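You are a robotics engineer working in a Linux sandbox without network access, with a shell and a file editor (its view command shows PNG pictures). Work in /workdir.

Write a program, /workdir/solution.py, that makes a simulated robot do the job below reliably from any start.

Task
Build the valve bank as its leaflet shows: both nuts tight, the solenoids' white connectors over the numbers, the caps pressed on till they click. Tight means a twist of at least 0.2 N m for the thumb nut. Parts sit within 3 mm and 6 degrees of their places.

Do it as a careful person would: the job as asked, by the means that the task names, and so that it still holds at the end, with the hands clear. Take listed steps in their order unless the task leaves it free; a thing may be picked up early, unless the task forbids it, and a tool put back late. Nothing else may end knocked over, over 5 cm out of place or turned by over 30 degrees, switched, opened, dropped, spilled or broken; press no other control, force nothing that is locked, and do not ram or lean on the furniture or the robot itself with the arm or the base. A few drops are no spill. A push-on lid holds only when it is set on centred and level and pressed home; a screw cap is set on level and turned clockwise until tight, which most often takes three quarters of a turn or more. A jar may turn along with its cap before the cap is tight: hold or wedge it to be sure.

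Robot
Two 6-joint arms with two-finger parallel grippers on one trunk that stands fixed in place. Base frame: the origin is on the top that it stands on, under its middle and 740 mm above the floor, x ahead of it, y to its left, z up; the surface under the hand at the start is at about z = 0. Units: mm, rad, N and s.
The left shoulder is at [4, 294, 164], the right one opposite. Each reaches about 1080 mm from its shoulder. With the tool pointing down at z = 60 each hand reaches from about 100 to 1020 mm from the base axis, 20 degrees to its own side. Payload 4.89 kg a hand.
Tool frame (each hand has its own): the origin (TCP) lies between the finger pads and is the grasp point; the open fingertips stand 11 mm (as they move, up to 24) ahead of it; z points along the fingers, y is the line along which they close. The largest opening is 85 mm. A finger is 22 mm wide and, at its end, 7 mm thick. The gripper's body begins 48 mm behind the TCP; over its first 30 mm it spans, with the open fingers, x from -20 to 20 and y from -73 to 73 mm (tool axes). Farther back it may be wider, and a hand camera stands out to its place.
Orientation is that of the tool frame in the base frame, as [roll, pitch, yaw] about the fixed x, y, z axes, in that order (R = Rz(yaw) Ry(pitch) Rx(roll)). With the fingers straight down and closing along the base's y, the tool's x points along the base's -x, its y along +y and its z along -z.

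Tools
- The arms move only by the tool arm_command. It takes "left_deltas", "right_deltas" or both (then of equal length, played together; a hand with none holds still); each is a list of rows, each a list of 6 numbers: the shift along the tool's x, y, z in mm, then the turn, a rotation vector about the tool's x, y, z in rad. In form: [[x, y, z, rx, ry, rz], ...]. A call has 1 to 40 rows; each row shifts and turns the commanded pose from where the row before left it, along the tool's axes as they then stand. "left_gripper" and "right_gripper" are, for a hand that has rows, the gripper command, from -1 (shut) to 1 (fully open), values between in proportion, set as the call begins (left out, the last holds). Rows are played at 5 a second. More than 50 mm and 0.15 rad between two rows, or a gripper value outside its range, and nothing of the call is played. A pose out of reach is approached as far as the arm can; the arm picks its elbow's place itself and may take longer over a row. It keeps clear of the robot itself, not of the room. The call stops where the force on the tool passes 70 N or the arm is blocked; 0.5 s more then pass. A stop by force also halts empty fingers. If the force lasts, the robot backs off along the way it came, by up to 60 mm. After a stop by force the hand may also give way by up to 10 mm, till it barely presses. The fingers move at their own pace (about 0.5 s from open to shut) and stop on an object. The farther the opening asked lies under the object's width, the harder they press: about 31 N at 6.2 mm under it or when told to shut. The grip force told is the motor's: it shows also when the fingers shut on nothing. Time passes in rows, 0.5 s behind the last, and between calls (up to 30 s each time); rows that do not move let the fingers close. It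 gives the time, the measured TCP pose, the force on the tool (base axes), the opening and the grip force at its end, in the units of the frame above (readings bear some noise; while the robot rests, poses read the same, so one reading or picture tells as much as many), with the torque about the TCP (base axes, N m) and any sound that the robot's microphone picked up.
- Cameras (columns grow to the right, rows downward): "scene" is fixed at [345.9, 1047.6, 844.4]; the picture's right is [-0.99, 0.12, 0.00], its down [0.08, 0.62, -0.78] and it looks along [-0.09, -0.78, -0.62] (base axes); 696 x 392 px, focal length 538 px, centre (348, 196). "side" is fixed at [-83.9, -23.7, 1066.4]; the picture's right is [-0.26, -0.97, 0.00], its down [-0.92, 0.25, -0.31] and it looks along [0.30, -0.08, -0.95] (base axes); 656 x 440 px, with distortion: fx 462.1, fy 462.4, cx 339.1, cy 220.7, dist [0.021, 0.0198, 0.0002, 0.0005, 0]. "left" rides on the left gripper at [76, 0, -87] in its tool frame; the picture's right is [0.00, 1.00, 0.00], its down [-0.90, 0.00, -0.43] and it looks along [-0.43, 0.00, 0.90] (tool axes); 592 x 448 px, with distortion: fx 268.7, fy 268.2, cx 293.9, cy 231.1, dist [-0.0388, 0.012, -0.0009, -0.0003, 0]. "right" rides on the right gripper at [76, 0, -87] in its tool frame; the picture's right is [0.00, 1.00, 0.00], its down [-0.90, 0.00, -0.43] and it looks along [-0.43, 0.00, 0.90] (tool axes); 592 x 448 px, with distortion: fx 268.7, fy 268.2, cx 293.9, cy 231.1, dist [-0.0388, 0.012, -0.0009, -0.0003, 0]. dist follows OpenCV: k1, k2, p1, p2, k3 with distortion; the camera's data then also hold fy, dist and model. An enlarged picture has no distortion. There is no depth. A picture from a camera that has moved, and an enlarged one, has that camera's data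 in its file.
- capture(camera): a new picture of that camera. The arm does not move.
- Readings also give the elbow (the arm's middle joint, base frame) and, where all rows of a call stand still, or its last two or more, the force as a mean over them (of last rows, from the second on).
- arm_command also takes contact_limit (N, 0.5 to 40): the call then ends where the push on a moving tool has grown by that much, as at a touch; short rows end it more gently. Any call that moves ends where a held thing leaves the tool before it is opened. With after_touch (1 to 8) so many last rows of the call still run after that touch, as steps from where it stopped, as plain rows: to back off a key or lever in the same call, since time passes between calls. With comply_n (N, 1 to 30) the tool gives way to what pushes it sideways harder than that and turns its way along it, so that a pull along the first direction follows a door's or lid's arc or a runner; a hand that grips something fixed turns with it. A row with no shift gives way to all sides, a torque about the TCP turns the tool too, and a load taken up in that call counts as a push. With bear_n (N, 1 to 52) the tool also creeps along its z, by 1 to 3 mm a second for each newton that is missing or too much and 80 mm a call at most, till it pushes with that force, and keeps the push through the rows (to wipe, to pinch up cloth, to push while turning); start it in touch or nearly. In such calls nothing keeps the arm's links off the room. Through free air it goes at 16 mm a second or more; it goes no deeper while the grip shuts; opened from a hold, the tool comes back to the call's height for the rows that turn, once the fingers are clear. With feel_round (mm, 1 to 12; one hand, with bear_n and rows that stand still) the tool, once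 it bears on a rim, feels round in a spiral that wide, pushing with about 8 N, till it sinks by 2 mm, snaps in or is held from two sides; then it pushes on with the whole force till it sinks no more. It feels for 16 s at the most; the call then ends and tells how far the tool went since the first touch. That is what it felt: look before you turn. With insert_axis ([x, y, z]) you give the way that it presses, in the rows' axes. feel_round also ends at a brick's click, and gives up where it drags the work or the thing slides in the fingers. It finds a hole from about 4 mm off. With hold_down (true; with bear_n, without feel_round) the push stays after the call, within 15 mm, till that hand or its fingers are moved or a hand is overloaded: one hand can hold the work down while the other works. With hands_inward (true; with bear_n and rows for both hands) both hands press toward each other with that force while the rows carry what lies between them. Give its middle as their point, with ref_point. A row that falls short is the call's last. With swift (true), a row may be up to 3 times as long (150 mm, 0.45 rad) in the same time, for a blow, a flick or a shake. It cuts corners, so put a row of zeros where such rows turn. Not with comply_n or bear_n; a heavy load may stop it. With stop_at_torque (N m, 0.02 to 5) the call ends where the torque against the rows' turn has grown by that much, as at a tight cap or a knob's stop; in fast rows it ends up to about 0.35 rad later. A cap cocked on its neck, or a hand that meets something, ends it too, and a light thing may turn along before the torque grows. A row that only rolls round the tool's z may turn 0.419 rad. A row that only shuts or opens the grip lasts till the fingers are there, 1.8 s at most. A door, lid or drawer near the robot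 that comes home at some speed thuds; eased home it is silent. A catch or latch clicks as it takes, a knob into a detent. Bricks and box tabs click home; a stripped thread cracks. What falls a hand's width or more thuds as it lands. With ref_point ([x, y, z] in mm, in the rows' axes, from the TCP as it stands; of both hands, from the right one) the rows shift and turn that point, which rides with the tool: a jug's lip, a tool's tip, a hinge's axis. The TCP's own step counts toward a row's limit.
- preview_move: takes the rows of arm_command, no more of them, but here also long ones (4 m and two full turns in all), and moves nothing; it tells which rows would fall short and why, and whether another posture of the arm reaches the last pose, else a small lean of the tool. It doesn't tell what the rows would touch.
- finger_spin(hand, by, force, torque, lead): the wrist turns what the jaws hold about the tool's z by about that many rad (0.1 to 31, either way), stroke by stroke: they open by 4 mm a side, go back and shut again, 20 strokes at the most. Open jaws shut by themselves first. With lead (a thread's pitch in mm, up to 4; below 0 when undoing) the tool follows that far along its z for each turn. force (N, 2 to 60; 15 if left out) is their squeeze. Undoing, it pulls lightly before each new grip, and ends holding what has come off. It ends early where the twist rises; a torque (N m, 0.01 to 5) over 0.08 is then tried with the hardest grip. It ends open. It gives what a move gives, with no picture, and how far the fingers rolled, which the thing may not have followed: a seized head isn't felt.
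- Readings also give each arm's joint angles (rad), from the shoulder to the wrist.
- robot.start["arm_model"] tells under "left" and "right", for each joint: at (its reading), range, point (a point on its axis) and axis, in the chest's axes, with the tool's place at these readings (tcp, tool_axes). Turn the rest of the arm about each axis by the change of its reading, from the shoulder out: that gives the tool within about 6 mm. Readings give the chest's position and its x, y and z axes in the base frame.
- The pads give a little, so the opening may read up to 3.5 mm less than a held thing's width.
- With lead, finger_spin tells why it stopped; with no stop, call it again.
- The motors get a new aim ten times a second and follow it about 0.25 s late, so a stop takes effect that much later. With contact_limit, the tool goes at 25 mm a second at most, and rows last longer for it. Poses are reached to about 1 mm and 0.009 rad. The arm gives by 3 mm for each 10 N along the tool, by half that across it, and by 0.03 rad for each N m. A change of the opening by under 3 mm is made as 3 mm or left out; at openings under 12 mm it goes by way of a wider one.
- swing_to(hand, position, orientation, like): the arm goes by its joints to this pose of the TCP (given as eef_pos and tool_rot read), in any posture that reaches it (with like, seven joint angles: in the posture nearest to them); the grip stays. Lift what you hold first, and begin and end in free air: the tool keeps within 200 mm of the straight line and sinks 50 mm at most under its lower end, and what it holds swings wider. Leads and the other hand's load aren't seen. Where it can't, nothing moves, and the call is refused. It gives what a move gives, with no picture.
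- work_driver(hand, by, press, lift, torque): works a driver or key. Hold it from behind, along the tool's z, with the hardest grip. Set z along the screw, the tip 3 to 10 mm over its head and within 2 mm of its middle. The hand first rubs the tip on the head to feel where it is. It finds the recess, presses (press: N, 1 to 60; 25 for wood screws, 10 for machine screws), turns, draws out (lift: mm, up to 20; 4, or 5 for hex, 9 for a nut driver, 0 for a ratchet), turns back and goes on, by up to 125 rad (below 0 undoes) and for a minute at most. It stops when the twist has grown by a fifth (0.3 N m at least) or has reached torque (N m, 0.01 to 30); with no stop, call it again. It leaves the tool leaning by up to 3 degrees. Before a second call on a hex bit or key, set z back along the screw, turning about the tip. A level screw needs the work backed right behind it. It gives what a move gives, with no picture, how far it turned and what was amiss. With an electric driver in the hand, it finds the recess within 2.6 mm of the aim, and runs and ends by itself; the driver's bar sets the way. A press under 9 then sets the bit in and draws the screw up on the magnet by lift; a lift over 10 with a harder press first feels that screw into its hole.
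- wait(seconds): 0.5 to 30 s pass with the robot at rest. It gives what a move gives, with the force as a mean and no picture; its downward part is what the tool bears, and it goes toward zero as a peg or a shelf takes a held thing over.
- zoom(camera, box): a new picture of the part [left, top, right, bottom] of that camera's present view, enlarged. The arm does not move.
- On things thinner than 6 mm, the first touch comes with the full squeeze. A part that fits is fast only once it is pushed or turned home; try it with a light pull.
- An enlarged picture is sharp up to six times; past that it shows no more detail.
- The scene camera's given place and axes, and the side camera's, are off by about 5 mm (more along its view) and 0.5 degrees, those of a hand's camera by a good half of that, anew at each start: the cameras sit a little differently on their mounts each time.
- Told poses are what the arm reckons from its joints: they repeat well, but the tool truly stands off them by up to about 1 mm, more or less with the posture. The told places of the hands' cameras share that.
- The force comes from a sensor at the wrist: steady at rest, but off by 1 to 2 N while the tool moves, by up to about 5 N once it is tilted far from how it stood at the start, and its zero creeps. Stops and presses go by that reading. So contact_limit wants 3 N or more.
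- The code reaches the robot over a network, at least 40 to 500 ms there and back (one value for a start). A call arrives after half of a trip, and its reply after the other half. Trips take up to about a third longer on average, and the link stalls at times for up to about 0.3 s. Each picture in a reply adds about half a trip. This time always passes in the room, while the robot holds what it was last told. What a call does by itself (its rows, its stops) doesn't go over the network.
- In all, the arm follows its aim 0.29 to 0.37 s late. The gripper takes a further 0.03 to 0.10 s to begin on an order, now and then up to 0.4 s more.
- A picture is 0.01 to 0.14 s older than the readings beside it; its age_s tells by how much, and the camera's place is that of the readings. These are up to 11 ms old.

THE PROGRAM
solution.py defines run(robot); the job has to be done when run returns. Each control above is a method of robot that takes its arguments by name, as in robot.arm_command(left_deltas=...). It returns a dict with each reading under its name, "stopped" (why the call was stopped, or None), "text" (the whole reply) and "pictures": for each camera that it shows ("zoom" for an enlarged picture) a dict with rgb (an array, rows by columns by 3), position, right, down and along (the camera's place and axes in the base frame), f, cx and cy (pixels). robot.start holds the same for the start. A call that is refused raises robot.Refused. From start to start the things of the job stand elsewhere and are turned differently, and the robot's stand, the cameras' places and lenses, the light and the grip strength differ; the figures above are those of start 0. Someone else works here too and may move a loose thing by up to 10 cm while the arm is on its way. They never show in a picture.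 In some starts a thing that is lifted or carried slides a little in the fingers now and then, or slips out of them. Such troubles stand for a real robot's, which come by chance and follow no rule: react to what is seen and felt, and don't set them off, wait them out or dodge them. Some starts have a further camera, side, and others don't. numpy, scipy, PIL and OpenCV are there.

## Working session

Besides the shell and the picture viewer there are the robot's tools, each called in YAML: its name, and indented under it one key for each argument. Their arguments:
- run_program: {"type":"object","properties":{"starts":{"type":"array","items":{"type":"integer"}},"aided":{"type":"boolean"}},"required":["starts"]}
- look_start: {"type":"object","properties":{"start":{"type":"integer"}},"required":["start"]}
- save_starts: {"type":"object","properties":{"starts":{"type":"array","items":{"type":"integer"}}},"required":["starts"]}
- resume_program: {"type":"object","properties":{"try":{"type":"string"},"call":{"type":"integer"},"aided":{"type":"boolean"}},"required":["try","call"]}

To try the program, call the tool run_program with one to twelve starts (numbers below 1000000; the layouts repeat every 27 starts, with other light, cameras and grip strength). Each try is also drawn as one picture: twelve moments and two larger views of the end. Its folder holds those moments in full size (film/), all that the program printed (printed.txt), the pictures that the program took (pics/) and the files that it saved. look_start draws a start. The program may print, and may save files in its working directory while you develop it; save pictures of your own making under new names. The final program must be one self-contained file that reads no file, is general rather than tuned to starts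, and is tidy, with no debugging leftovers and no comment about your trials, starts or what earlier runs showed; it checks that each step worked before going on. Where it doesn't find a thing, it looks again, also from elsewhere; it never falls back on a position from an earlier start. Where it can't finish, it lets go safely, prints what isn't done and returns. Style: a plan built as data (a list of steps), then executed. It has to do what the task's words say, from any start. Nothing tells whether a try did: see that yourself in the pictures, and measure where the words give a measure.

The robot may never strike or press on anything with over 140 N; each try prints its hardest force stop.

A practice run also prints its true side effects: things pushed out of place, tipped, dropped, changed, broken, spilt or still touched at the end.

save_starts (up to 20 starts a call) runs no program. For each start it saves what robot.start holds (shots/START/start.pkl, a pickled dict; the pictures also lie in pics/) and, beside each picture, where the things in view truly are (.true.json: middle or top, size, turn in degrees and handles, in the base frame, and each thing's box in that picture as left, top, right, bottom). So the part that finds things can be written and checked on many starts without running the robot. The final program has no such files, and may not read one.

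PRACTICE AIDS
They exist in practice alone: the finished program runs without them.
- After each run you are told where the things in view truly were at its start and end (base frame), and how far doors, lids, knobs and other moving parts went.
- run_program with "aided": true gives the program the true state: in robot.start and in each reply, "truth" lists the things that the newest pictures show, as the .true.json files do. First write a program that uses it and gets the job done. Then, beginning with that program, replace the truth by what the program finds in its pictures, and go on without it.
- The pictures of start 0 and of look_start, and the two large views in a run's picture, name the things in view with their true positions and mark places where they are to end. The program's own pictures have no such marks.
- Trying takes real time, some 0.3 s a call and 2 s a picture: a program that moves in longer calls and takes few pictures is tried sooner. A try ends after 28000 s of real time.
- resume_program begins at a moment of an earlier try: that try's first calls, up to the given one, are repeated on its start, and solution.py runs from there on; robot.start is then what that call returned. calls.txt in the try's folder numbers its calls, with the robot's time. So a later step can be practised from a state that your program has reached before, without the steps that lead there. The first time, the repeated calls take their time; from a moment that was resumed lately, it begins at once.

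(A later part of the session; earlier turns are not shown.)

```bash
cd /workdir; cat src/a_base.py src/b_shapes.py src/c_view.py
```

```text
"""Builds the valve bank of the leaflet with a two-armed robot.

The program surveys the bench with the hand cameras, reads the solenoids' order off
the leaflet, writes the job down as a list of steps and carries them out. Poses are
4x4 matrices in the base frame; units are mm, rad and N.
"""
import copy
import itertools
from collections import namedtuple
from contextlib import contextmanager
from dataclasses import dataclass
from functools import cached_property, partial
from operator import attrgetter, itemgetter

import cv2
import numpy as np
from scipy.spatial.transform import Rotation

PI = np.pi
UP = np.array([0.0, 0.0, 1.0])


class Trouble(Exception):
    """A move or a check went wrong; the step may be tried again."""


class NoRoute(Trouble):
    """A pose cannot be got to; nothing has moved."""


class Impasse(Trouble):
    """No way on is in sight, so that many more attempts are of no use."""


# ---------------------------------------------------------------- poses

def shift(x=0.0, y=0.0, z=0.0):
    pose = np.eye(4)
    pose[:3, 3] = x, y, z
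    return pose


def turn(x=0.0, y=0.0, z=0.0):
    pose = np.eye(4)
    pose[:3, :3] = cv2.Rodrigues(np.array([x, y, z], float))[0]
    return pose


def twist(step):
    """The pose of a shift followed by a rotation vector."""
    return shift(*step[:3]) @ turn(*step[3:])


def untwist(pose):
    return np.r_[pose[:3, 3], Rotation.from_matrix(pose[:3, :3]).as_rotvec()]


def inverse(pose):
    back = np.eye(4)
    back[:3, :3] = pose[:3, :3].T
    back[:3, 3] = -pose[:3, :3].T @ pose[:3, 3]
    return back


def apply(pose, points):
    return np.asarray(points, float) @ pose[:3, :3].T + pose[:3, 3]


def heading(pose):
    return np.arctan2(pose[1, 0], pose[0, 0])


def wrap(angle):
    return (angle + PI) % (2 * PI) - PI


def norm(vectors):
    return np.linalg.norm(vectors, axis=-1)


def apart(first, second):
    """How far two poses lie apart, in mm; a turn counts as it moves a point 50 mm out."""
    return norm(untwist(inverse(first) @ second) * [1, 1, 1, 50, 50, 50])


def hand_pose(position, yaw=0.0, lean=0.0):
    """Fingers down, the camera looking toward `yaw`; `lean` raises them that way."""
    return shift(*position) @ turn(z=yaw) @ turn(y=PI - lean)


# ---------------------------------------------------------------- shapes

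Box = namedtuple('Box', 'low high colour')
Rod = namedtuple('Rod', 'radius bottom top colour x y', defaults=(0.0, 0.0))
Circle = namedtuple('Circle', 'radius z x y', defaults=(0.0, 0.0))


def box(length, width, bottom, top, colour, x=0.0, y=0.0):
    return Box(np.array([x - length / 2, y - width / 2, bottom]),
               np.array([x + length / 2, y + width / 2, top]), colour)


def ring(radius, z, x, y, count):
    """Points on a level circle, and its tangents there."""
    angle = np.arange(count) * 2 * PI / count
    c, s = np.cos(angle), np.sin(angle)
    return np.c_[x + radius * c, y + radius * s, np.full(count, z)], np.c_[-s, c, 0 * c]


def line(start, end, spacing):
    """Points on a straight edge, its corners left out, and its direction there."""
    start, end = np.asarray(start, float), np.asarray(end, float)
    length = norm(end - start)
    count = max(2, int(length / spacing))
    share = (np.arange(count)[:, None] + 1) / (count + 1)
    return start + share * (end - start), np.tile((end - start) / length, (count, 1))


def hull_points(solid):
    if isinstance(solid, Box):
        return np.array(list(itertools.product(*zip(solid.low, solid.high))))
    return np.vstack([ring(solid.radius, z, solid.x, solid.y, 16)[0]
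                      for z in (solid.bottom, solid.top)])


def blocks(solid, points, eye):
    """Which of the points the solid hides from the eye."""
    skin = 0.25
    way = eye - points
    way = np.where(np.abs(way) < 1e-9, 1e-9, way)
    if isinstance(solid, Box):
        a, b = (solid.low + skin - points) / way, (solid.high - skin - points) / way
        enter, leave = np.minimum(a, b).max(1), np.maximum(a, b).min(1)
    else:
        a = (solid.bottom + skin - points[:, 2]) / way[:, 2]
        b = (solid.top - skin - points[:, 2]) / way[:, 2]
        out, flat = points[:, :2] - [solid.x, solid.y], way[:, :2]
        square = (flat ** 2).sum(1)
        middle = -(out * flat).sum(1) / square
        spread = middle ** 2 - ((out ** 2).sum(1) - (solid.radius - skin) ** 2) / square
        half = np.where(spread > 0, np.sqrt(np.abs(spread)), -1.0)
        enter = np.maximum(np.minimum(a, b), middle - half)
        leave = np.minimum(np.maximum(a, b), middle + half)
    return (enter < leave) & (leave > 0) & (enter < 1)


def solid_gap(solid, points):
    """How far the points lie outside the solid; below zero inside it."""
    if isinstance(solid, Box):
        over = np.maximum(solid.low - points, points - solid.high)
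    else:
        z = points[..., 2]
        over = np.stack([norm(points[..., :2] - [solid.x, solid.y]) - solid.radius,
                         np.maximum(solid.bottom - z, z - solid.top)], -1)
    return norm(np.maximum(over, 0)) + np.minimum(over.max(-1), 0)


class Shape:
    """Boxes and upright rods in a frame of their own. Circles are further edges, as of holes."""

    def __init__(self, solids, circles=(), spacing=2.0):
        self.solids, self.circles, self.spacing = list(solids), list(circles), spacing
        self.hulls = [hull_points(solid) for solid in self.solids]
        self.corners = np.vstack(self.hulls)
        self.middle = (self.corners.min(0) + self.corners.max(0)) / 2
        self.radius = norm(self.corners - self.middle).max()

    @cached_property
    def creases(self):
        pieces = [self._circle(circle.radius, circle.z, circle) for circle in self.circles]
        for solid, corners in zip(self.solids, self.hulls):
            if isinstance(solid, Rod):
                pieces += [self._circle(solid.radius, z, solid) for z in (solid.bottom, solid.top)]
            else:
                pieces += [line(a, b, self.spacing) for a, b in itertools.combinations(corners, 2)
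                           if (a != b).sum() == 1]
        return pieces

    @cached_property
    def skin(self):
        """Points all over its outside."""
        edges = [points[::6] for points, _ in self.creases[len(self.circles):]]
        return np.vstack([self.corners[::1 + len(self.corners) // 40], *edges])

    def _circle(self, radius, z, where):
        return ring(radius, z, where.x, where.y, int(max(24, 2 * PI * radius / self.spacing)))

    def bottom(self, pose):
        return (self.corners @ pose[2, :3]).min() + pose[2, 3]

    def moved(self, pose, values):
        """A pose, shifted and turned along the base's axes; a turn leaves its bottom as high as it was."""
        middle = shift(*apply(pose, self.middle))
        turned = middle @ turn(*values[3:]) @ inverse(middle) @ pose
        return shift(*values[:2], values[2] + self.bottom(pose) - self.bottom(turned)) @ turned

    def gap(self, points):
        return np.min([solid_gap(solid, points) for solid in self.solids], axis=0)

    def hides(self, points, eye):
        return np.any([blocks(solid, points, eye) for solid in self.solids], axis=0)

    def far_to_near(self, eye):
        """The solids' numbers, in an order in which later ones hide earlier ones."""
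        low = np.array([hull.min(0) for hull in self.hulls])
        high = np.array([hull.max(0) for hull in self.hulls])
        before = (((low[:, None] >= high) & (eye > high)) | ((high[:, None] <= low) & (eye < low))).any(2)
        return np.argsort(before.sum(1) - before.sum(0))

    def edges(self, eye):
        """The creases and outlines that are seen from the eye: points and tangents."""
        pieces = list(self.creases)
        for rod in self.solids:
            if isinstance(rod, Rod):
                out = eye[:2] - [rod.x, rod.y]
                if norm(out) > rod.radius * 1.5:
                    for sign in (-1, 1):
                        angle = np.arctan2(out[1], out[0]) + sign * np.arccos(rod.radius / norm(out))
                        x, y = rod.x + rod.radius * np.cos(angle), rod.y + rod.radius * np.sin(angle)
                        pieces.append(line([x, y, rod.bottom], [x, y, rod.top], self.spacing))
        points, tangents = (np.vstack(part) for part in zip(*pieces))
        seen = ~self.hides(points, eye)
        return points[seen], tangents[seen]


# ---------------------------------------------------------------- pictures

class View:
    """A picture with its camera. `mount` is the camera's true pose in its `told` one."""

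    def __init__(self, picture, told, mount):
        self.rgb = np.ascontiguousarray(picture['rgb'][..., :3])
        self.told, self.pose = told, told @ mount
        self.focal = np.array([picture['f'], picture.get('fy', picture['f'])], float)
        self.centre = np.array([picture['cx'], picture['cy']], float) - 0.5
        self.lens = np.array(picture.get('dist', np.zeros(5)), float)
        self.size = np.array(self.rgb.shape[1::-1])
        self.smooth = cv2.GaussianBlur(self.rgb.astype(np.float32), (0, 0), 0.8)
        self.screens = []

    @cached_property
    def grain(self):
        """The slope that noise alone gives the picture, as `nearest_edges` measures it."""
        root = np.sqrt(self.smooth + 8)
        return np.median(norm(root[:, 2:] - root[:, :-2]))

    @property
    def eye(self):
        return self.pose[:3, 3]

    def pixels(self, points):
        """Where points of the camera's frame show; far outside if they are not ahead."""
        ahead = points[..., 2] > 5
        depth = np.where(ahead, points[..., 2], 1.0)
        x, y = points[..., 0] / depth, points[..., 1] / depth
        k1, k2, p1, p2, k3 = self.lens
        r2 = x * x + y * y
        gain = 1 + r2 * (k1 + r2 * (k2 + r2 * k3))
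        bent = np.stack([x * gain + 2 * p1 * x * y + p2 * (r2 + 2 * x * x),
                         y * gain + p1 * (r2 + 2 * y * y) + 2 * p2 * x * y], -1)
        return np.where((ahead & (r2 < 4))[..., None], bent * self.focal + self.centre, -1e4)

    def project(self, points):
        return self.pixels(apply(inverse(self.pose), points))

    def inside(self, pixels, border=2):
        return ((pixels >= border) & (pixels < self.size - 1 - border)).all(-1)

    def screened(self, points):
        """Which points lie behind the things that are known to stand in the way."""
        hidden = np.zeros(len(points), bool)
        for shape, pose in self.screens:
            back = inverse(pose)
            hidden |= shape.hides(apply(back, points), apply(back, self.eye))
        return hidden

    def on_level(self, pixel, z):
        """Where the ray through a pixel meets the level plane at height z."""
        flat = (np.asarray(pixel, float) - self.centre) / self.focal
        flat = cv2.undistortPoints(flat.reshape(1, 1, 2), np.eye(3), self.lens).ravel()
        ray = self.pose[:3, :3] @ np.r_[flat, 1.0]
        return self.eye + ray * (z - self.eye[2]) / min(ray[2], -1e-6)

    def scale(self, point):
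        """Pixels to the mm at a point."""
        return self.focal[0] / max(apply(inverse(self.pose), point)[2], 5.0)

    def sample(self, pixels, image=None):
        pixels = pixels.astype(np.float32)
        return cv2.remap(self.smooth if image is None else image, pixels[..., 0], pixels[..., 1],
                         cv2.INTER_LINEAR, borderMode=cv2.BORDER_REPLICATE)


def outline(view, shape, placed):
    """The visible edges of a shape at `placed` (camera frame): points, pixels, normals."""
    points, tangents = shape.edges(inverse(placed)[:3, 3])
    pixels = view.pixels(apply(placed, points))
    along = view.pixels(apply(placed, points + 0.1 * tangents)) - pixels
    keep = view.inside(pixels) & ~view.screened(apply(view.pose @ placed, points))
    normals = along[:, ::-1] * [1, -1] / (norm(along)[:, None] + 1e-9)
    return points[keep], pixels[keep], normals[keep]


def nearest_edges(view, pixels, normals, reach):
    """How far along its normal each pixel has an edge of the picture, and how strong."""
    count = int(np.ceil(reach)) + 2
    steps = np.arange(-count, count + 1.0)
    across = pixels[:, None] + steps[None, :, None] * normals[:, None]
    along = normals[:, None, ::-1] * [1.5, -1.5]
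    profile = np.sqrt(sum(view.sample(across + k * along) for k in (-1, 0, 1)) / 3 + 8)
    slope = norm(profile[:, 2:] - profile[:, :-2])
    before, here, after = slope[:, :-2], slope[:, 1:-1], slope[:, 2:]
    steps = steps[2:-2]
    merit = np.where((here >= before) & (here > after), np.sqrt(here), 0)
    merit = merit * np.exp(-(steps / reach) ** 2)
    best = np.arange(len(pixels)), merit.argmax(1)
    bend = np.minimum(before[best] - 2 * here[best] + after[best], -1e-6)
    fine = np.clip(0.5 * (before[best] - after[best]) / bend, -0.5, 0.5)
    return steps[best[1]] + fine, np.where(merit[best] > 0, here[best], 0)


Fit = namedtuple('Fit', 'values support count')
EDGE_CONTRAST = 0.3
FINE_REACHES = (3, 2, 1.5, 1, 0.7, 0.7)


def fit_edges(views, shape, place, spreads, reaches):
    """Fits a shape's edges to pictures.

    `place(values, view)` gives the shape's pose in a view's camera frame. The values begin
    at zero and are expected within `spreads`. Edges are sought within each of `reaches`
    (mm) in turn. The support is the share of the visible edges that the pictures show.
    """
    spreads = np.asarray(spreads, float)
    values, support, count = np.zeros(len(spreads)), 0.0, 0
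    for reach in reaches:
        slopes, gaps, strengths, tolerances = [], [], [], []
        for view in views:
            placed = place(values, view)
            points, pixels, normals = outline(view, shape, placed)
            if len(points) < 8:
                continue
            scale = view.focal[0] / apply(placed, points)[:, 2].mean()
            span = max(reach * scale, 2.0)
            gap, strength = nearest_edges(view, pixels, normals, span)
            nudged = [view.pixels(apply(place(values + nudge, view), points))
                      for nudge in np.diag(spreads * 1e-3)]
            slopes.append(np.stack([((n - pixels) * normals).sum(1) * 1e3 for n in nudged], 1))
            gaps.append(gap)
            strengths.append(strength)
            tolerances.append(np.full(len(gap), span / 4))
        if not gaps:
            return Fit(values, 0.0, 0)
        slope, gap, strength, tolerance = map(np.concatenate, (slopes, gaps, strengths, tolerances))
        trust = np.clip(strength / EDGE_CONTRAST - 0.7, 0, 2) / tolerance ** 2 / 8
        step = np.zeros(len(spreads))
        for _ in range(6):
            weight = trust / (1 + ((gap - slope @ step) / tolerance) ** 2)
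            step = np.linalg.solve(slope.T * weight @ slope + np.eye(len(step)),
                                   slope.T @ (weight * gap) - values / spreads)
        values = values + step * spreads
        close = np.abs(gap - slope @ step) < 2 * tolerance
        support, count = np.mean(close & (strength > EDGE_CONTRAST)), len(gap)
    return Fit(values, support, count)


def refine(views, shape, pose, spreads, reaches):
    """Fits a shape that is near a pose. `spreads` are for the values of `Shape.moved`."""
    fit = fit_edges(views, shape, lambda values, view: inverse(view.pose) @ shape.moved(pose, values),
                    np.maximum(spreads, 1e-4), reaches)
    return shape.moved(pose, fit.values), fit
```

```bash
cd /workdir; cat src/g_things.py src/h_chart.py
```

```text
# ---------------------------------------------------------------- the things of the job

STATIONS, STUDS = (-52.0, 0.0, 52.0), (-100.0, 100.0)
DECK, BAR_TOP, STEM_TOP = 45.0, 57.7, 99.0

# The manifold's x runs from station 1 to station 3; its numbers and ports are on its -y side.
MANIFOLD = Shape([box(290, 90, 0, 6, 'black'), box(236, 56, 6, DECK, 'steel')],
                 [Circle(10.4, DECK - 1, x) for x in STATIONS], spacing=4)
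FITTINGS = Shape([box(22, 15, 14, 30, 'brass', x=129), box(18, 18, 12, 30, 'steel', x=-127)]
                 + [box(17, 14, 12, 29, 'blue', x, -35) for x in STATIONS]
                 + [Rod(4, DECK, 66, 'steel', x) for x in STUDS])

# The leaflet's x runs along its foot, its y up the sheet. Two of its pictures are landmarks:
# the cap, and the bank from above, onto which ABOVE_PANEL maps the manifold's frame.
LEAFLET_SLOPE = shift(z=6) @ turn(x=PI / 3)
ABOVE_PANEL = shift(150.5, 64) @ np.diag([0.314, 0.314, 0, 1])
LEAFLET = Shape([box(420, 300, -3, 0, 'white', y=150), box(91, 28, 0, 0.3, 'black', 150.5, 64),
                 box(21, 24, 0, 0.3, 'yellow', -14.5, 124.5)], spacing=5)
LEAFLET_STAND = Shape([box(426, 304, -200, 1, 'any', y=150)])
CARTON_HEIGHT, CARTON_DEPTH = 135.0, 260.0


# A pinch closes along the y of its frame; the less it costs, the better it holds.
Pinch = namedtuple('Pinch', 'frame width cost')
ALONG_X, ALONG_Z = turn(z=PI / 2), turn(x=PI / 2)
ROUND = 24


def stands(pose):
    """Whether a thing's own z points straight up."""
    return pose[2, 2] > 0.9999


@dataclass(eq=False)
class Kind:
    """A kind of loose thing.

    `attitudes` are the ways it can rest, the proper one first. `spins` is how often it looks
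    alike in one turn about its z. `pinches` are where the fingers may take it.
    """
    name: str
    shape: Shape
    colour: str
    count: int
    attitudes: list
    spins: int
    pinches: tuple = ()

    def resting(self, attitude):
        """The pose in which it rests so on the origin."""
        middle = apply(attitude, self.shape.middle)
        return shift(-middle[0], -middle[1], -apply(attitude, self.shape.corners)[:, 2].min()) @ attitude

    def plain(self, pose):
        """A pose as `identify` would give it: a round thing's spin about its own axis is left out."""
        if self.spins != ROUND:
            return pose
        axis = pose[:3, 2]
        yaw = np.arctan2(axis[1], axis[0]) if abs(axis[2]) < 0.9999 else 0.0
        return shift(*pose[:3, 3]) @ turn(z=yaw) @ turn(y=np.arccos(np.clip(axis[2], -1, 1)))

    def alike(self, pose):
        """The poses, turned about the upright, that cannot be told from this one."""
        spins = self.spins if abs(pose[2, 2]) > 0.9999 else 1
        return [pose @ turn(z=2 * PI * k / spins) for k in range(spins)]


@dataclass(eq=False)
class Part:
    """A loose thing; `merit` is how well it was recognised."""
    kind: Kind
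    pose: np.ndarray
    merit: float = 1.0

    @property
    def middle(self):
        return apply(self.pose, self.kind.shape.middle)

    @property
    def corners(self):
        return apply(self.pose, self.kind.shape.corners)

    @property
    def thing(self):
        return self.kind.shape, self.pose

    @property
    def frame(self):
        """Points that frame it in a picture, with some room round it."""
        return np.vstack([self.corners + 6 * way for way in np.r_[np.eye(3), -np.eye(3)]])

    def refit(self, view, across, up=0.0):
        """Its pose as a close picture shows it, expected within so many mm; and the fit."""
        spin = 0.06 * (len(self.kind.alike(self.pose)) < ROUND)
        return refine([view], self.kind.shape, self.pose, (across, across, up, 0, 0, spin), FINE_REACHES)


UPRIGHT, UPENDED, LYING = np.eye(4), turn(y=PI), turn(y=PI / 2)
REST_HEIGHT = 14.0
CARTRIDGE = Kind('cartridge', Shape([Rod(10, 0, 23, 'brass'), Rod(14, 23, 27, 'brass'),
                                     Rod(6, 27, 66.5, 'steel'), Rod(4, 66.5, 75.7, 'steel')],
                                    [Circle(10, 5.4), Circle(2.6, 77)]),
                 'brass', 3, [UPRIGHT, turn(y=1.765), turn(y=1.4)], ROUND,
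                 (Pinch(shift(z=35.5), 12, 0), Pinch(shift(z=43), 12, 1.5), Pinch(shift(z=54), 12, 4),
                  Pinch(shift(z=25), 28, 5), Pinch(shift(z=38.5) @ ALONG_Z, 77, 5)))
BAR = Kind('clamp bar', Shape([box(232, 36, 0, 8, 'blue')], [Circle(6.4, 8, x) for x in STATIONS]
                              + [Circle(4.2, 8, x) for x in STUDS], spacing=3),
           'blue', 1, [UPRIGHT], 2, tuple(Pinch(shift(x, 0, 4), 36, abs(x) / 8) for x in (0, 26, -26, 52, -52)))
NUT = Kind('thumb nut', Shape([Rod(7, 0, 6.4, 'brass'), Rod(12.4, 6.4, 17, 'brass'), Rod(11.7, 17, 18, 'brass')],
                              [Circle(4.25, 18), Circle(4.25, 0)]),
           'brass', 2, [UPRIGHT, turn(y=0.85), LYING, UPENDED], ROUND,
           (Pinch(shift(z=12), 25, 0), Pinch(shift(z=9) @ ALONG_Z, 18, 1)))
CAP = Kind('cap', Shape([Rod(9.5, 0, 15, 'yellow')], [Circle(4.2, 0)]),
           'yellow', 3, [UPRIGHT, LYING, UPENDED], ROUND,
           (Pinch(shift(z=8.5), 19, 0), Pinch(shift(z=8) @ ALONG_Z, 16, 1)))
SOLENOIDS = [Kind(f'{colour} solenoid',
                  Shape([box(30, 34, 0, 32, colour), box(20, 12, 6, 25, 'white', y=-23)],
                        [Circle(6.5, 32), Circle(6.5, 0)]),
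                  colour, 1, [UPRIGHT, LYING, turn(x=-PI / 2), turn(x=PI / 2)], 1,
                  (Pinch(shift(0, -6, 16), 46, 1.5), Pinch(shift(z=16) @ ALONG_Z, 32, 1),
                   *(Pinch(shift(0, y, 16) @ ALONG_X, 30, abs(y) / 4) for y in (0, 11, -11))))
             for colour in ('red', 'black', 'green')]
RACK = Kind('rack', Shape([box(170, 48, 0, 20, 'tan')], spacing=4), 'tan', 1, [UPRIGHT], 2)
BAR_REST = Kind('bar rest', Shape([box(12, 60, 0, REST_HEIGHT, 'tan', x) for x in (-75, 75)]
                                  + [box(138, 16, 0, 7, 'tan')], spacing=4), 'tan', 1, [UPRIGHT], 2)
PARTS = [BAR, CARTRIDGE, NUT, CAP, *SOLENOIDS]
KINDS = [BAR, RACK, BAR_REST, *PARTS[1:]]


# ---------------------------------------------------------------- finding things

# Hues (degrees) once the bench's own colour is divided out.
HUES = {'red': (-20, 15), 'tan': (15, 36.5), 'brass': (36.5, 46.7), 'yellow': (46.7, 65),
        'green': (110, 165), 'blue': (218, 255)}
# A gleam can make brass look yellow, and the reverse.
KINDRED = {'brass': ('brass', 'yellow'), 'yellow': ('brass', 'yellow')}
LEAST_SATURATION, BLACK_LEVEL = 0.3, 0.5
CHART_CELLS, LEAST_MERIT, SURE_MERIT, PROPPED_DOUBT = 800, 0.7, 9, 0.0
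Guess = namedtuple('Guess', 'agreed area pose')
agreed = attrgetter('agreed')


def kindred(colour):
    return KINDRED.get(colour, (colour,))


def disc(radius):
    size = 2 * int(round(radius)) + 1
    return cv2.getStructuringElement(cv2.MORPH_ELLIPSE, (size, size))


def fill(canvas, cells, value):
    corners = cv2.convexHull(np.clip(cells * 16, -1e6, 1e6).astype(np.int32))
    cv2.fillConvexPoly(canvas, corners, value, shift=4)


class Chart:
    """A picture laid flat on the bench, with a mask for each colour.

    The colours of the view's screens, the things already known, are left out of the masks.
    `blind` marks where they, or the picture's border, may hide something.
    """

    def __init__(self, view, bench, white=None):
        self.view, self.eye = view, view.eye
        middle = view.on_level(view.size / 2, 0)
        self.cell = 0.9 * norm(middle - self.eye) / view.focal[0]
        self.origin = middle[:2] - self.cell * CHART_CELLS / 2
        steps = np.arange(CHART_CELLS) * self.cell
        self.x, self.y = np.meshgrid(self.origin[0] + steps, self.origin[1] + steps)
        pixels = view.project(np.dstack([self.x, self.y, 0 * self.x]))
        outside = ~view.inside(pixels)
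        self.blind = outside | self.shadow(view.screens, 2)
        bare = (~self.blind & (bench[0, 0] < self.x) & (self.x < bench[1, 0])
                & (bench[0, 1] < self.y) & (self.y < bench[1, 1]))
        rgb = view.sample(pixels) + 6
        if white is None:
            white = np.median(rgb[bare] if bare.sum() > 500 else rgb[~outside], axis=0)
        self.white = white
        hue, saturation, self.light = cv2.split(cv2.cvtColor(rgb / white, cv2.COLOR_RGB2HSV))
        hue = (hue + 30) % 360 - 30
        self.masks = {colour: (low < hue) & (hue <= high) & (saturation > LEAST_SATURATION) & ~outside
                      for colour, (low, high) in HUES.items()}
        # Black plastic is a little bluer than the bench, a shadow a little warmer.
        bluish = (rgb[..., 2] / white[2]) / (rgb[..., 1] / white[1]) - 1
        self.masks['black'] = (self.light < BLACK_LEVEL + np.minimum(1.5 * bluish, 0.1)) & (saturation < 0.4) & bare
        self.erase(view.screens)

    def erase(self, things):
        """Takes the things' colours out of the masks."""
        self.agreements = {}
        for colour, mask in self.masks.items():
            mask &= ~self.shadow(things, 4, None if colour == 'black' else ('any', *kindred(colour)))

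    def mask(self, colours):
        return np.any([self.masks[colour] for colour in colours], axis=0)

    def cells(self, points):
        """Where points show in the chart."""
        reach = self.eye[2] / np.maximum(self.eye[2] - points[..., 2:], 1.0)
        return (self.eye[:2] + (points[..., :2] - self.eye[:2]) * reach - self.origin) / self.cell

    def point(self, cell, z):
        """The point at height z that shows in a cell."""
        out = self.origin + np.asarray(cell) * self.cell - self.eye[:2]
        return np.r_[self.eye[:2] + out * (1 - z / self.eye[2]), z]

    def shadow(self, things, margin, colours=None):
        """The cells that the things' solids, or those of some colours, cover."""
        canvas = np.zeros((CHART_CELLS, CHART_CELLS), np.uint8)
        for shape, pose in things:
            for solid, hull in zip(shape.solids, shape.hulls):
                points = apply(pose, hull)
                if (colours is None or solid.colour in colours) and points[:, 2].min() < self.eye[2]:
                    fill(canvas, self.cells(points), 1)
        return cv2.dilate(canvas, disc(margin / self.cell)) > 0

    def blobs(self, colours, width, least_area):
        """The middle cells of the patches of some colours that are so wide, the largest first."""
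        mask = cv2.morphologyEx(self.mask(colours).astype(np.uint8), cv2.MORPH_OPEN,
                                disc(width / 2 / self.cell))
        _, _, stats, middles = cv2.connectedComponentsWithStats(mask)
        areas = stats[1:, cv2.CC_STAT_AREA] * self.cell ** 2
        return [middles[k + 1] for k in np.argsort(-areas) if areas[k] > least_area]

    def has(self, colours, cell):
        """Whether the masks of some colours still have something round a cell."""
        (left, top), (right, bottom) = (np.maximum(cell + way * 8 / self.cell, 0).astype(int) for way in (-1, 1))
        return self.mask(colours)[top:bottom, left:right].mean() > 0.2

    def agreement(self, colour):
        """What each cell says for a solid of a colour; for a grey one it can only speak against."""
        if colour not in self.agreements:
            if colour in self.masks:
                covered = self.blind | self.mask(self.masks)
                votes = np.select([self.masks[colour], self.mask(kindred(colour)), covered], [1, 0.4, -0.2], -1)
            else:
                votes = -0.5 * self.mask(HUES)
            self.agreements[colour] = votes.astype(np.float32)
        return self.agreements[colour]

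    def match(self, shape, pose, reach):
        """Slides a shape over the bench to where its colours agree best with the chart.

        `agreed` is the area (mm2) that agrees less that which doesn't, `area` its coloured area.
        """
        hulls = [self.cells(apply(pose, hull)) for hull in shape.hulls]
        low, high = np.vstack(hulls).min(0), np.vstack(hulls).max(0)
        slack = int(reach / self.cell) + 1
        low, high = np.floor(low).astype(int), np.ceil(high).astype(int) + 1
        if (high - low).max() > 2 * CHART_CELLS:
            return Guess(0.0, 1.0, pose)
        drawn = np.zeros((high - low)[::-1], np.uint8)
        colours = [solid.colour for solid in shape.solids]
        for index in shape.far_to_near(apply(inverse(pose), self.eye)):
            fill(drawn, hulls[index] - low, colours.index(colours[index]) + 1)
        scores = sum(cv2.matchTemplate(window(self.agreement(colour), low - slack, high + slack),
                                       (drawn == colours.index(colour) + 1).astype(np.float32),
                                       cv2.TM_CCORR) for colour in set(colours))
        _, best, _, place = cv2.minMaxLoc(scores)
        z = apply(pose, shape.middle)[2]
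        slide = (np.array(place) - slack) * self.cell * (1 - z / self.eye[2])
        coloured = np.isin(drawn, [k + 1 for k, colour in enumerate(colours) if colour in self.masks])
        return Guess(best * self.cell ** 2, (coloured.sum() + 1) * self.cell ** 2, shift(*slide) @ pose)

    def shows(self, shape, pose):
        """Near 1 where the shape's colours are there, near -1 where they are seen to be missing."""
        guess = self.match(shape, pose, 3)
        return guess.agreed / guess.area

    def placed(self, shape, pose, colour, cell):
        """The pose, shifted over the bench till the shape's solids of a colour show in a cell."""
        points = np.vstack([hull for solid, hull in zip(shape.solids, shape.hulls)
                            if solid.colour == colour])
        anchor = apply(pose, (points.min(0) + points.max(0)) / 2)
        return shift(*(self.point(cell, anchor[2]) - anchor)) @ pose


def window(image, low, high):
    """A part of an image, which may reach over its border."""
    return cv2.warpAffine(image, np.float32([[1, 0, -low[0]], [0, 1, -low[1]]]), tuple(map(int, high - low)),
                          flags=cv2.INTER_NEAREST, borderValue=-0.2)


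def best_supported(fits):
    """Of fits of a large shape, the pose that the pictures bear out best; None if none will do."""
    fits = [(fit.support, pose) for pose, fit in fits if fit.support > 0.5 and fit.count > 150]
    return max(fits, key=lambda each: each[0])[1] if fits else None


def find_manifold(charts):
    """The manifold's pose, perhaps end for end; None if it doesn't show."""
    fits = []
    for chart in charts:
        ahead = shift(*chart.view.on_level(chart.view.size * [0.5, 0.35], 0))
        pose = max((chart.match(MANIFOLD, ahead @ turn(z=yaw), 300)
                    for yaw in np.arange(60) * PI / 60), key=agreed).pose
        guess = max((chart.match(MANIFOLD, pose @ turn(z=yaw), 20) for yaw in (-0.025, 0, 0.025)),
                    key=agreed)
        fits.append(refine([chart.view], MANIFOLD, guess.pose, (8, 8, 0, 0, 0, 0.05), (8, 6, 4)))
    return best_supported(fits)


def right_way_round(charts, pose):
    """Of the manifold's two ways round, that which has its silencer and ports where they show."""
    def shown(way):
        return sum((chart.masks[colour] & chart.shadow([(FITTINGS, way)], 1, [colour])).sum()
                   for chart in charts for colour in ('brass', 'blue'))

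    return max((pose, pose @ turn(z=PI)), key=shown)


def lights_at(charts, points):
    """How light the charts show rows of points; masked where they don't show them."""
    lights = []
    for chart in charts:
        column, row = np.clip(chart.cells(points), 0, CHART_CELLS - 1).astype(int).transpose(2, 0, 1)
        lights.append(np.ma.masked_array(chart.light[row, column], chart.blind[row, column]))
    return np.ma.hstack(lights)


def find_leaflet(charts):
    """The leaflet's pose, found by its yellow cap and its dark view from above; or None."""
    panel = apply(ABOVE_PANEL, [[x, y, 0] for x in range(-120, 121, 30) for y in (-30, 0, 30)])
    paper = apply(ABOVE_PANEL, [[x, y, 0] for x in range(-120, 121, 30) for y in (-90, 90)])
    fits = []
    for chart in charts:
        for cell in chart.blobs(['yellow'], 8, 400):
            poses = [chart.placed(LEAFLET, turn(z=yaw) @ LEAFLET_SLOPE, 'yellow', cell)
                     for yaw in np.linspace(-0.8, 0.8, 81) - PI / 2]
            dark, light = (lights_at(charts, np.array([apply(pose, points) for pose in poses]))
                           for points in (panel, paper))
            contrast = (light.mean(1) - 2 * light.std(1) - dark.mean(1)).filled(-1)
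            fits.append(refine([each.view for each in charts], LEAFLET, poses[contrast.argmax()],
                               (8, 8, 0, 0, 0, 0.05), (12, 8, 6, 4)))
    return best_supported(fits)


def solenoid_order(view, sheet, white):
    """The solenoids that a picture of the leaflet shows at the stations; None if it is unclear."""
    square = np.dstack([*np.meshgrid(np.arange(-18.0, 19), np.arange(-15.0, 16)), np.zeros((31, 37))])
    order = []
    for x in STATIONS:
        rgb = view.sample(view.project(apply(sheet @ ABOVE_PANEL @ shift(x), square))) + 6
        hue, saturation, _ = cv2.split(cv2.cvtColor(rgb / white, cv2.COLOR_RGB2HSV))
        hue = (hue + 30) % 360 - 30
        shares = {colour: np.mean((HUES[colour][0] < hue) & (hue <= HUES[colour][1])
                                  & (saturation > LEAST_SATURATION)) for colour in ('red', 'green')}
        colour = max(shares, key=shares.get) if max(shares.values()) > 0.15 else 'black'
        order += [kind for kind in SOLENOIDS if kind.colour == colour]
    return order if len(set(order)) == len(SOLENOIDS) else None


def find_cartons(charts):
    """How far ahead the row of cartons begins; None if it doesn't show."""
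    fronts = []
    for chart in charts:
        card = (chart.masks['tan'] | chart.masks['brass']).astype(np.uint8)
        wide = cv2.morphologyEx(card, cv2.MORPH_OPEN, np.ones((int(90 / chart.cell),) * 2, np.uint8))
        wide = cv2.dilate(wide, np.ones((1, int(200 / chart.cell)), np.uint8))
        strip = cv2.morphologyEx(card, cv2.MORPH_OPEN, np.ones((int(40 / chart.cell), 1), np.uint8))
        _, labels = cv2.connectedComponents(strip)
        cartons = np.isin(labels, labels[(wide & strip) > 0])
        fronts += list(chart.x[0, cartons.argmax(1)[cartons.any(1)]])
    return np.percentile(fronts, 20) if fronts else None


def find_wall(charts, span):
    """Where, to the robot's right, the light bench ends at a dark wall; None if it doesn't show."""
    sides = np.arange(-450.0, -900.0, -4.0)
    points = np.dstack([*np.meshgrid(np.linspace(*span, 30), sides), np.zeros((len(sides), 30))])
    light = np.ma.log(np.ma.median(lights_at(charts, points), axis=1))
    drops = (light[:-2] - light[2:]).filled(0)
    return sides[drops.argmax() + 1] if drops.max() > 0.15 else None


def rest_poses(kind, attitude):
    """The poses in which a kind of thing rests on the origin, turned all the way round."""
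    spins = len(kind.alike(attitude))
    count = 1 if spins == ROUND else 24
    return [turn(z=2 * PI / spins * k / count) @ kind.resting(attitude) for k in range(count)]


def edge_evidence(view, shape, pose):
    """The length (mm) of a shape's edges that a picture shows, less that which it lacks."""
    _, pixels, normals = outline(view, shape, inverse(view.pose) @ pose)
    if len(pixels) == 0:
        return 0.0
    scale = view.scale(apply(pose, shape.middle))
    gaps, strengths = nearest_edges(view, pixels, normals, 2 * scale)
    there = np.clip(strengths / view.grain / 4 - 0.5, 0, 1) * (np.abs(gaps) < max(scale, 1.2))
    return (there - 0.55).sum() * shape.spacing


def propped_poses(shape, pose):
    """A resting pose with each of its sides raised in turn, as when it leans on something."""
    flat = max(pose[:2, :3].T, key=norm)
    for way in np.array([[*flat, 0], [-flat[1], flat[0], 0]]):
        span = np.ptp(apply(pose, shape.corners) @ way)
        for rise in (-24, -9, 9, 24):
            yield shape.moved(pose, np.r_[0, 0, 0, np.cross(way, UP) * np.arctan(rise / span)])


def identify(chart, cell, options):
    """The part that best explains a patch of colour, of the (kind, level) options; or None."""
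    guesses = []
    for kind, level in options:
        for attitude in kind.attitudes:
            poses = [chart.placed(kind.shape, shift(z=level) @ pose, kind.colour, cell)
                     for pose in rest_poses(kind, attitude)]
            matches = [chart.match(kind.shape, pose, 6 + kind.shape.radius / 3) for pose in poses]
            around = [each.agreed for each in matches]
            peaks = (around >= np.roll(around, 1)) & (around >= np.roll(around, -1))
            guesses += [(guess, kind) for guess in itertools.compress(matches, peaks)]
    guesses.sort(key=lambda each: -each[0].agreed)
    most = guesses[0][0].agreed

    def judged(kind, pose, tilt):
        pose, _ = refine([chart.view], kind.shape, pose, (3, 3, 0, tilt, tilt, 0.15), (3, 2, 1.5, 1))
        guess = chart.match(kind.shape, pose, 0)
        edges = edge_evidence(chart.view, kind.shape, pose) / np.sqrt(most) / 10
        bias = -PROPPED_DOUBT if tilt else 0.04 * stands(pose)
        return guess.agreed / most + edges + bias, Part(kind, kind.plain(pose), guess.agreed / guess.area + edges)

    found = sorted((judged(kind, guess.pose, 0) for guess, kind in guesses[:20]
                    if guess.agreed > max(0.6 * most, 0.2 * guess.area)), key=itemgetter(0), reverse=True)
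    if found and found[0][1].merit < SURE_MERIT:
        found += [judged(part.kind, chart.match(part.kind.shape, pose, 12).pose, 0.15) for _, part in found[:3]
                  for pose in propped_poses(part.kind.shape, part.pose) if part.kind.pinches]
    DBG[:] = found
    best = max(found, key=itemgetter(0))[1] if found else None
    return best if best and best.merit > LEAST_MERIT else None
DBG=[]
```

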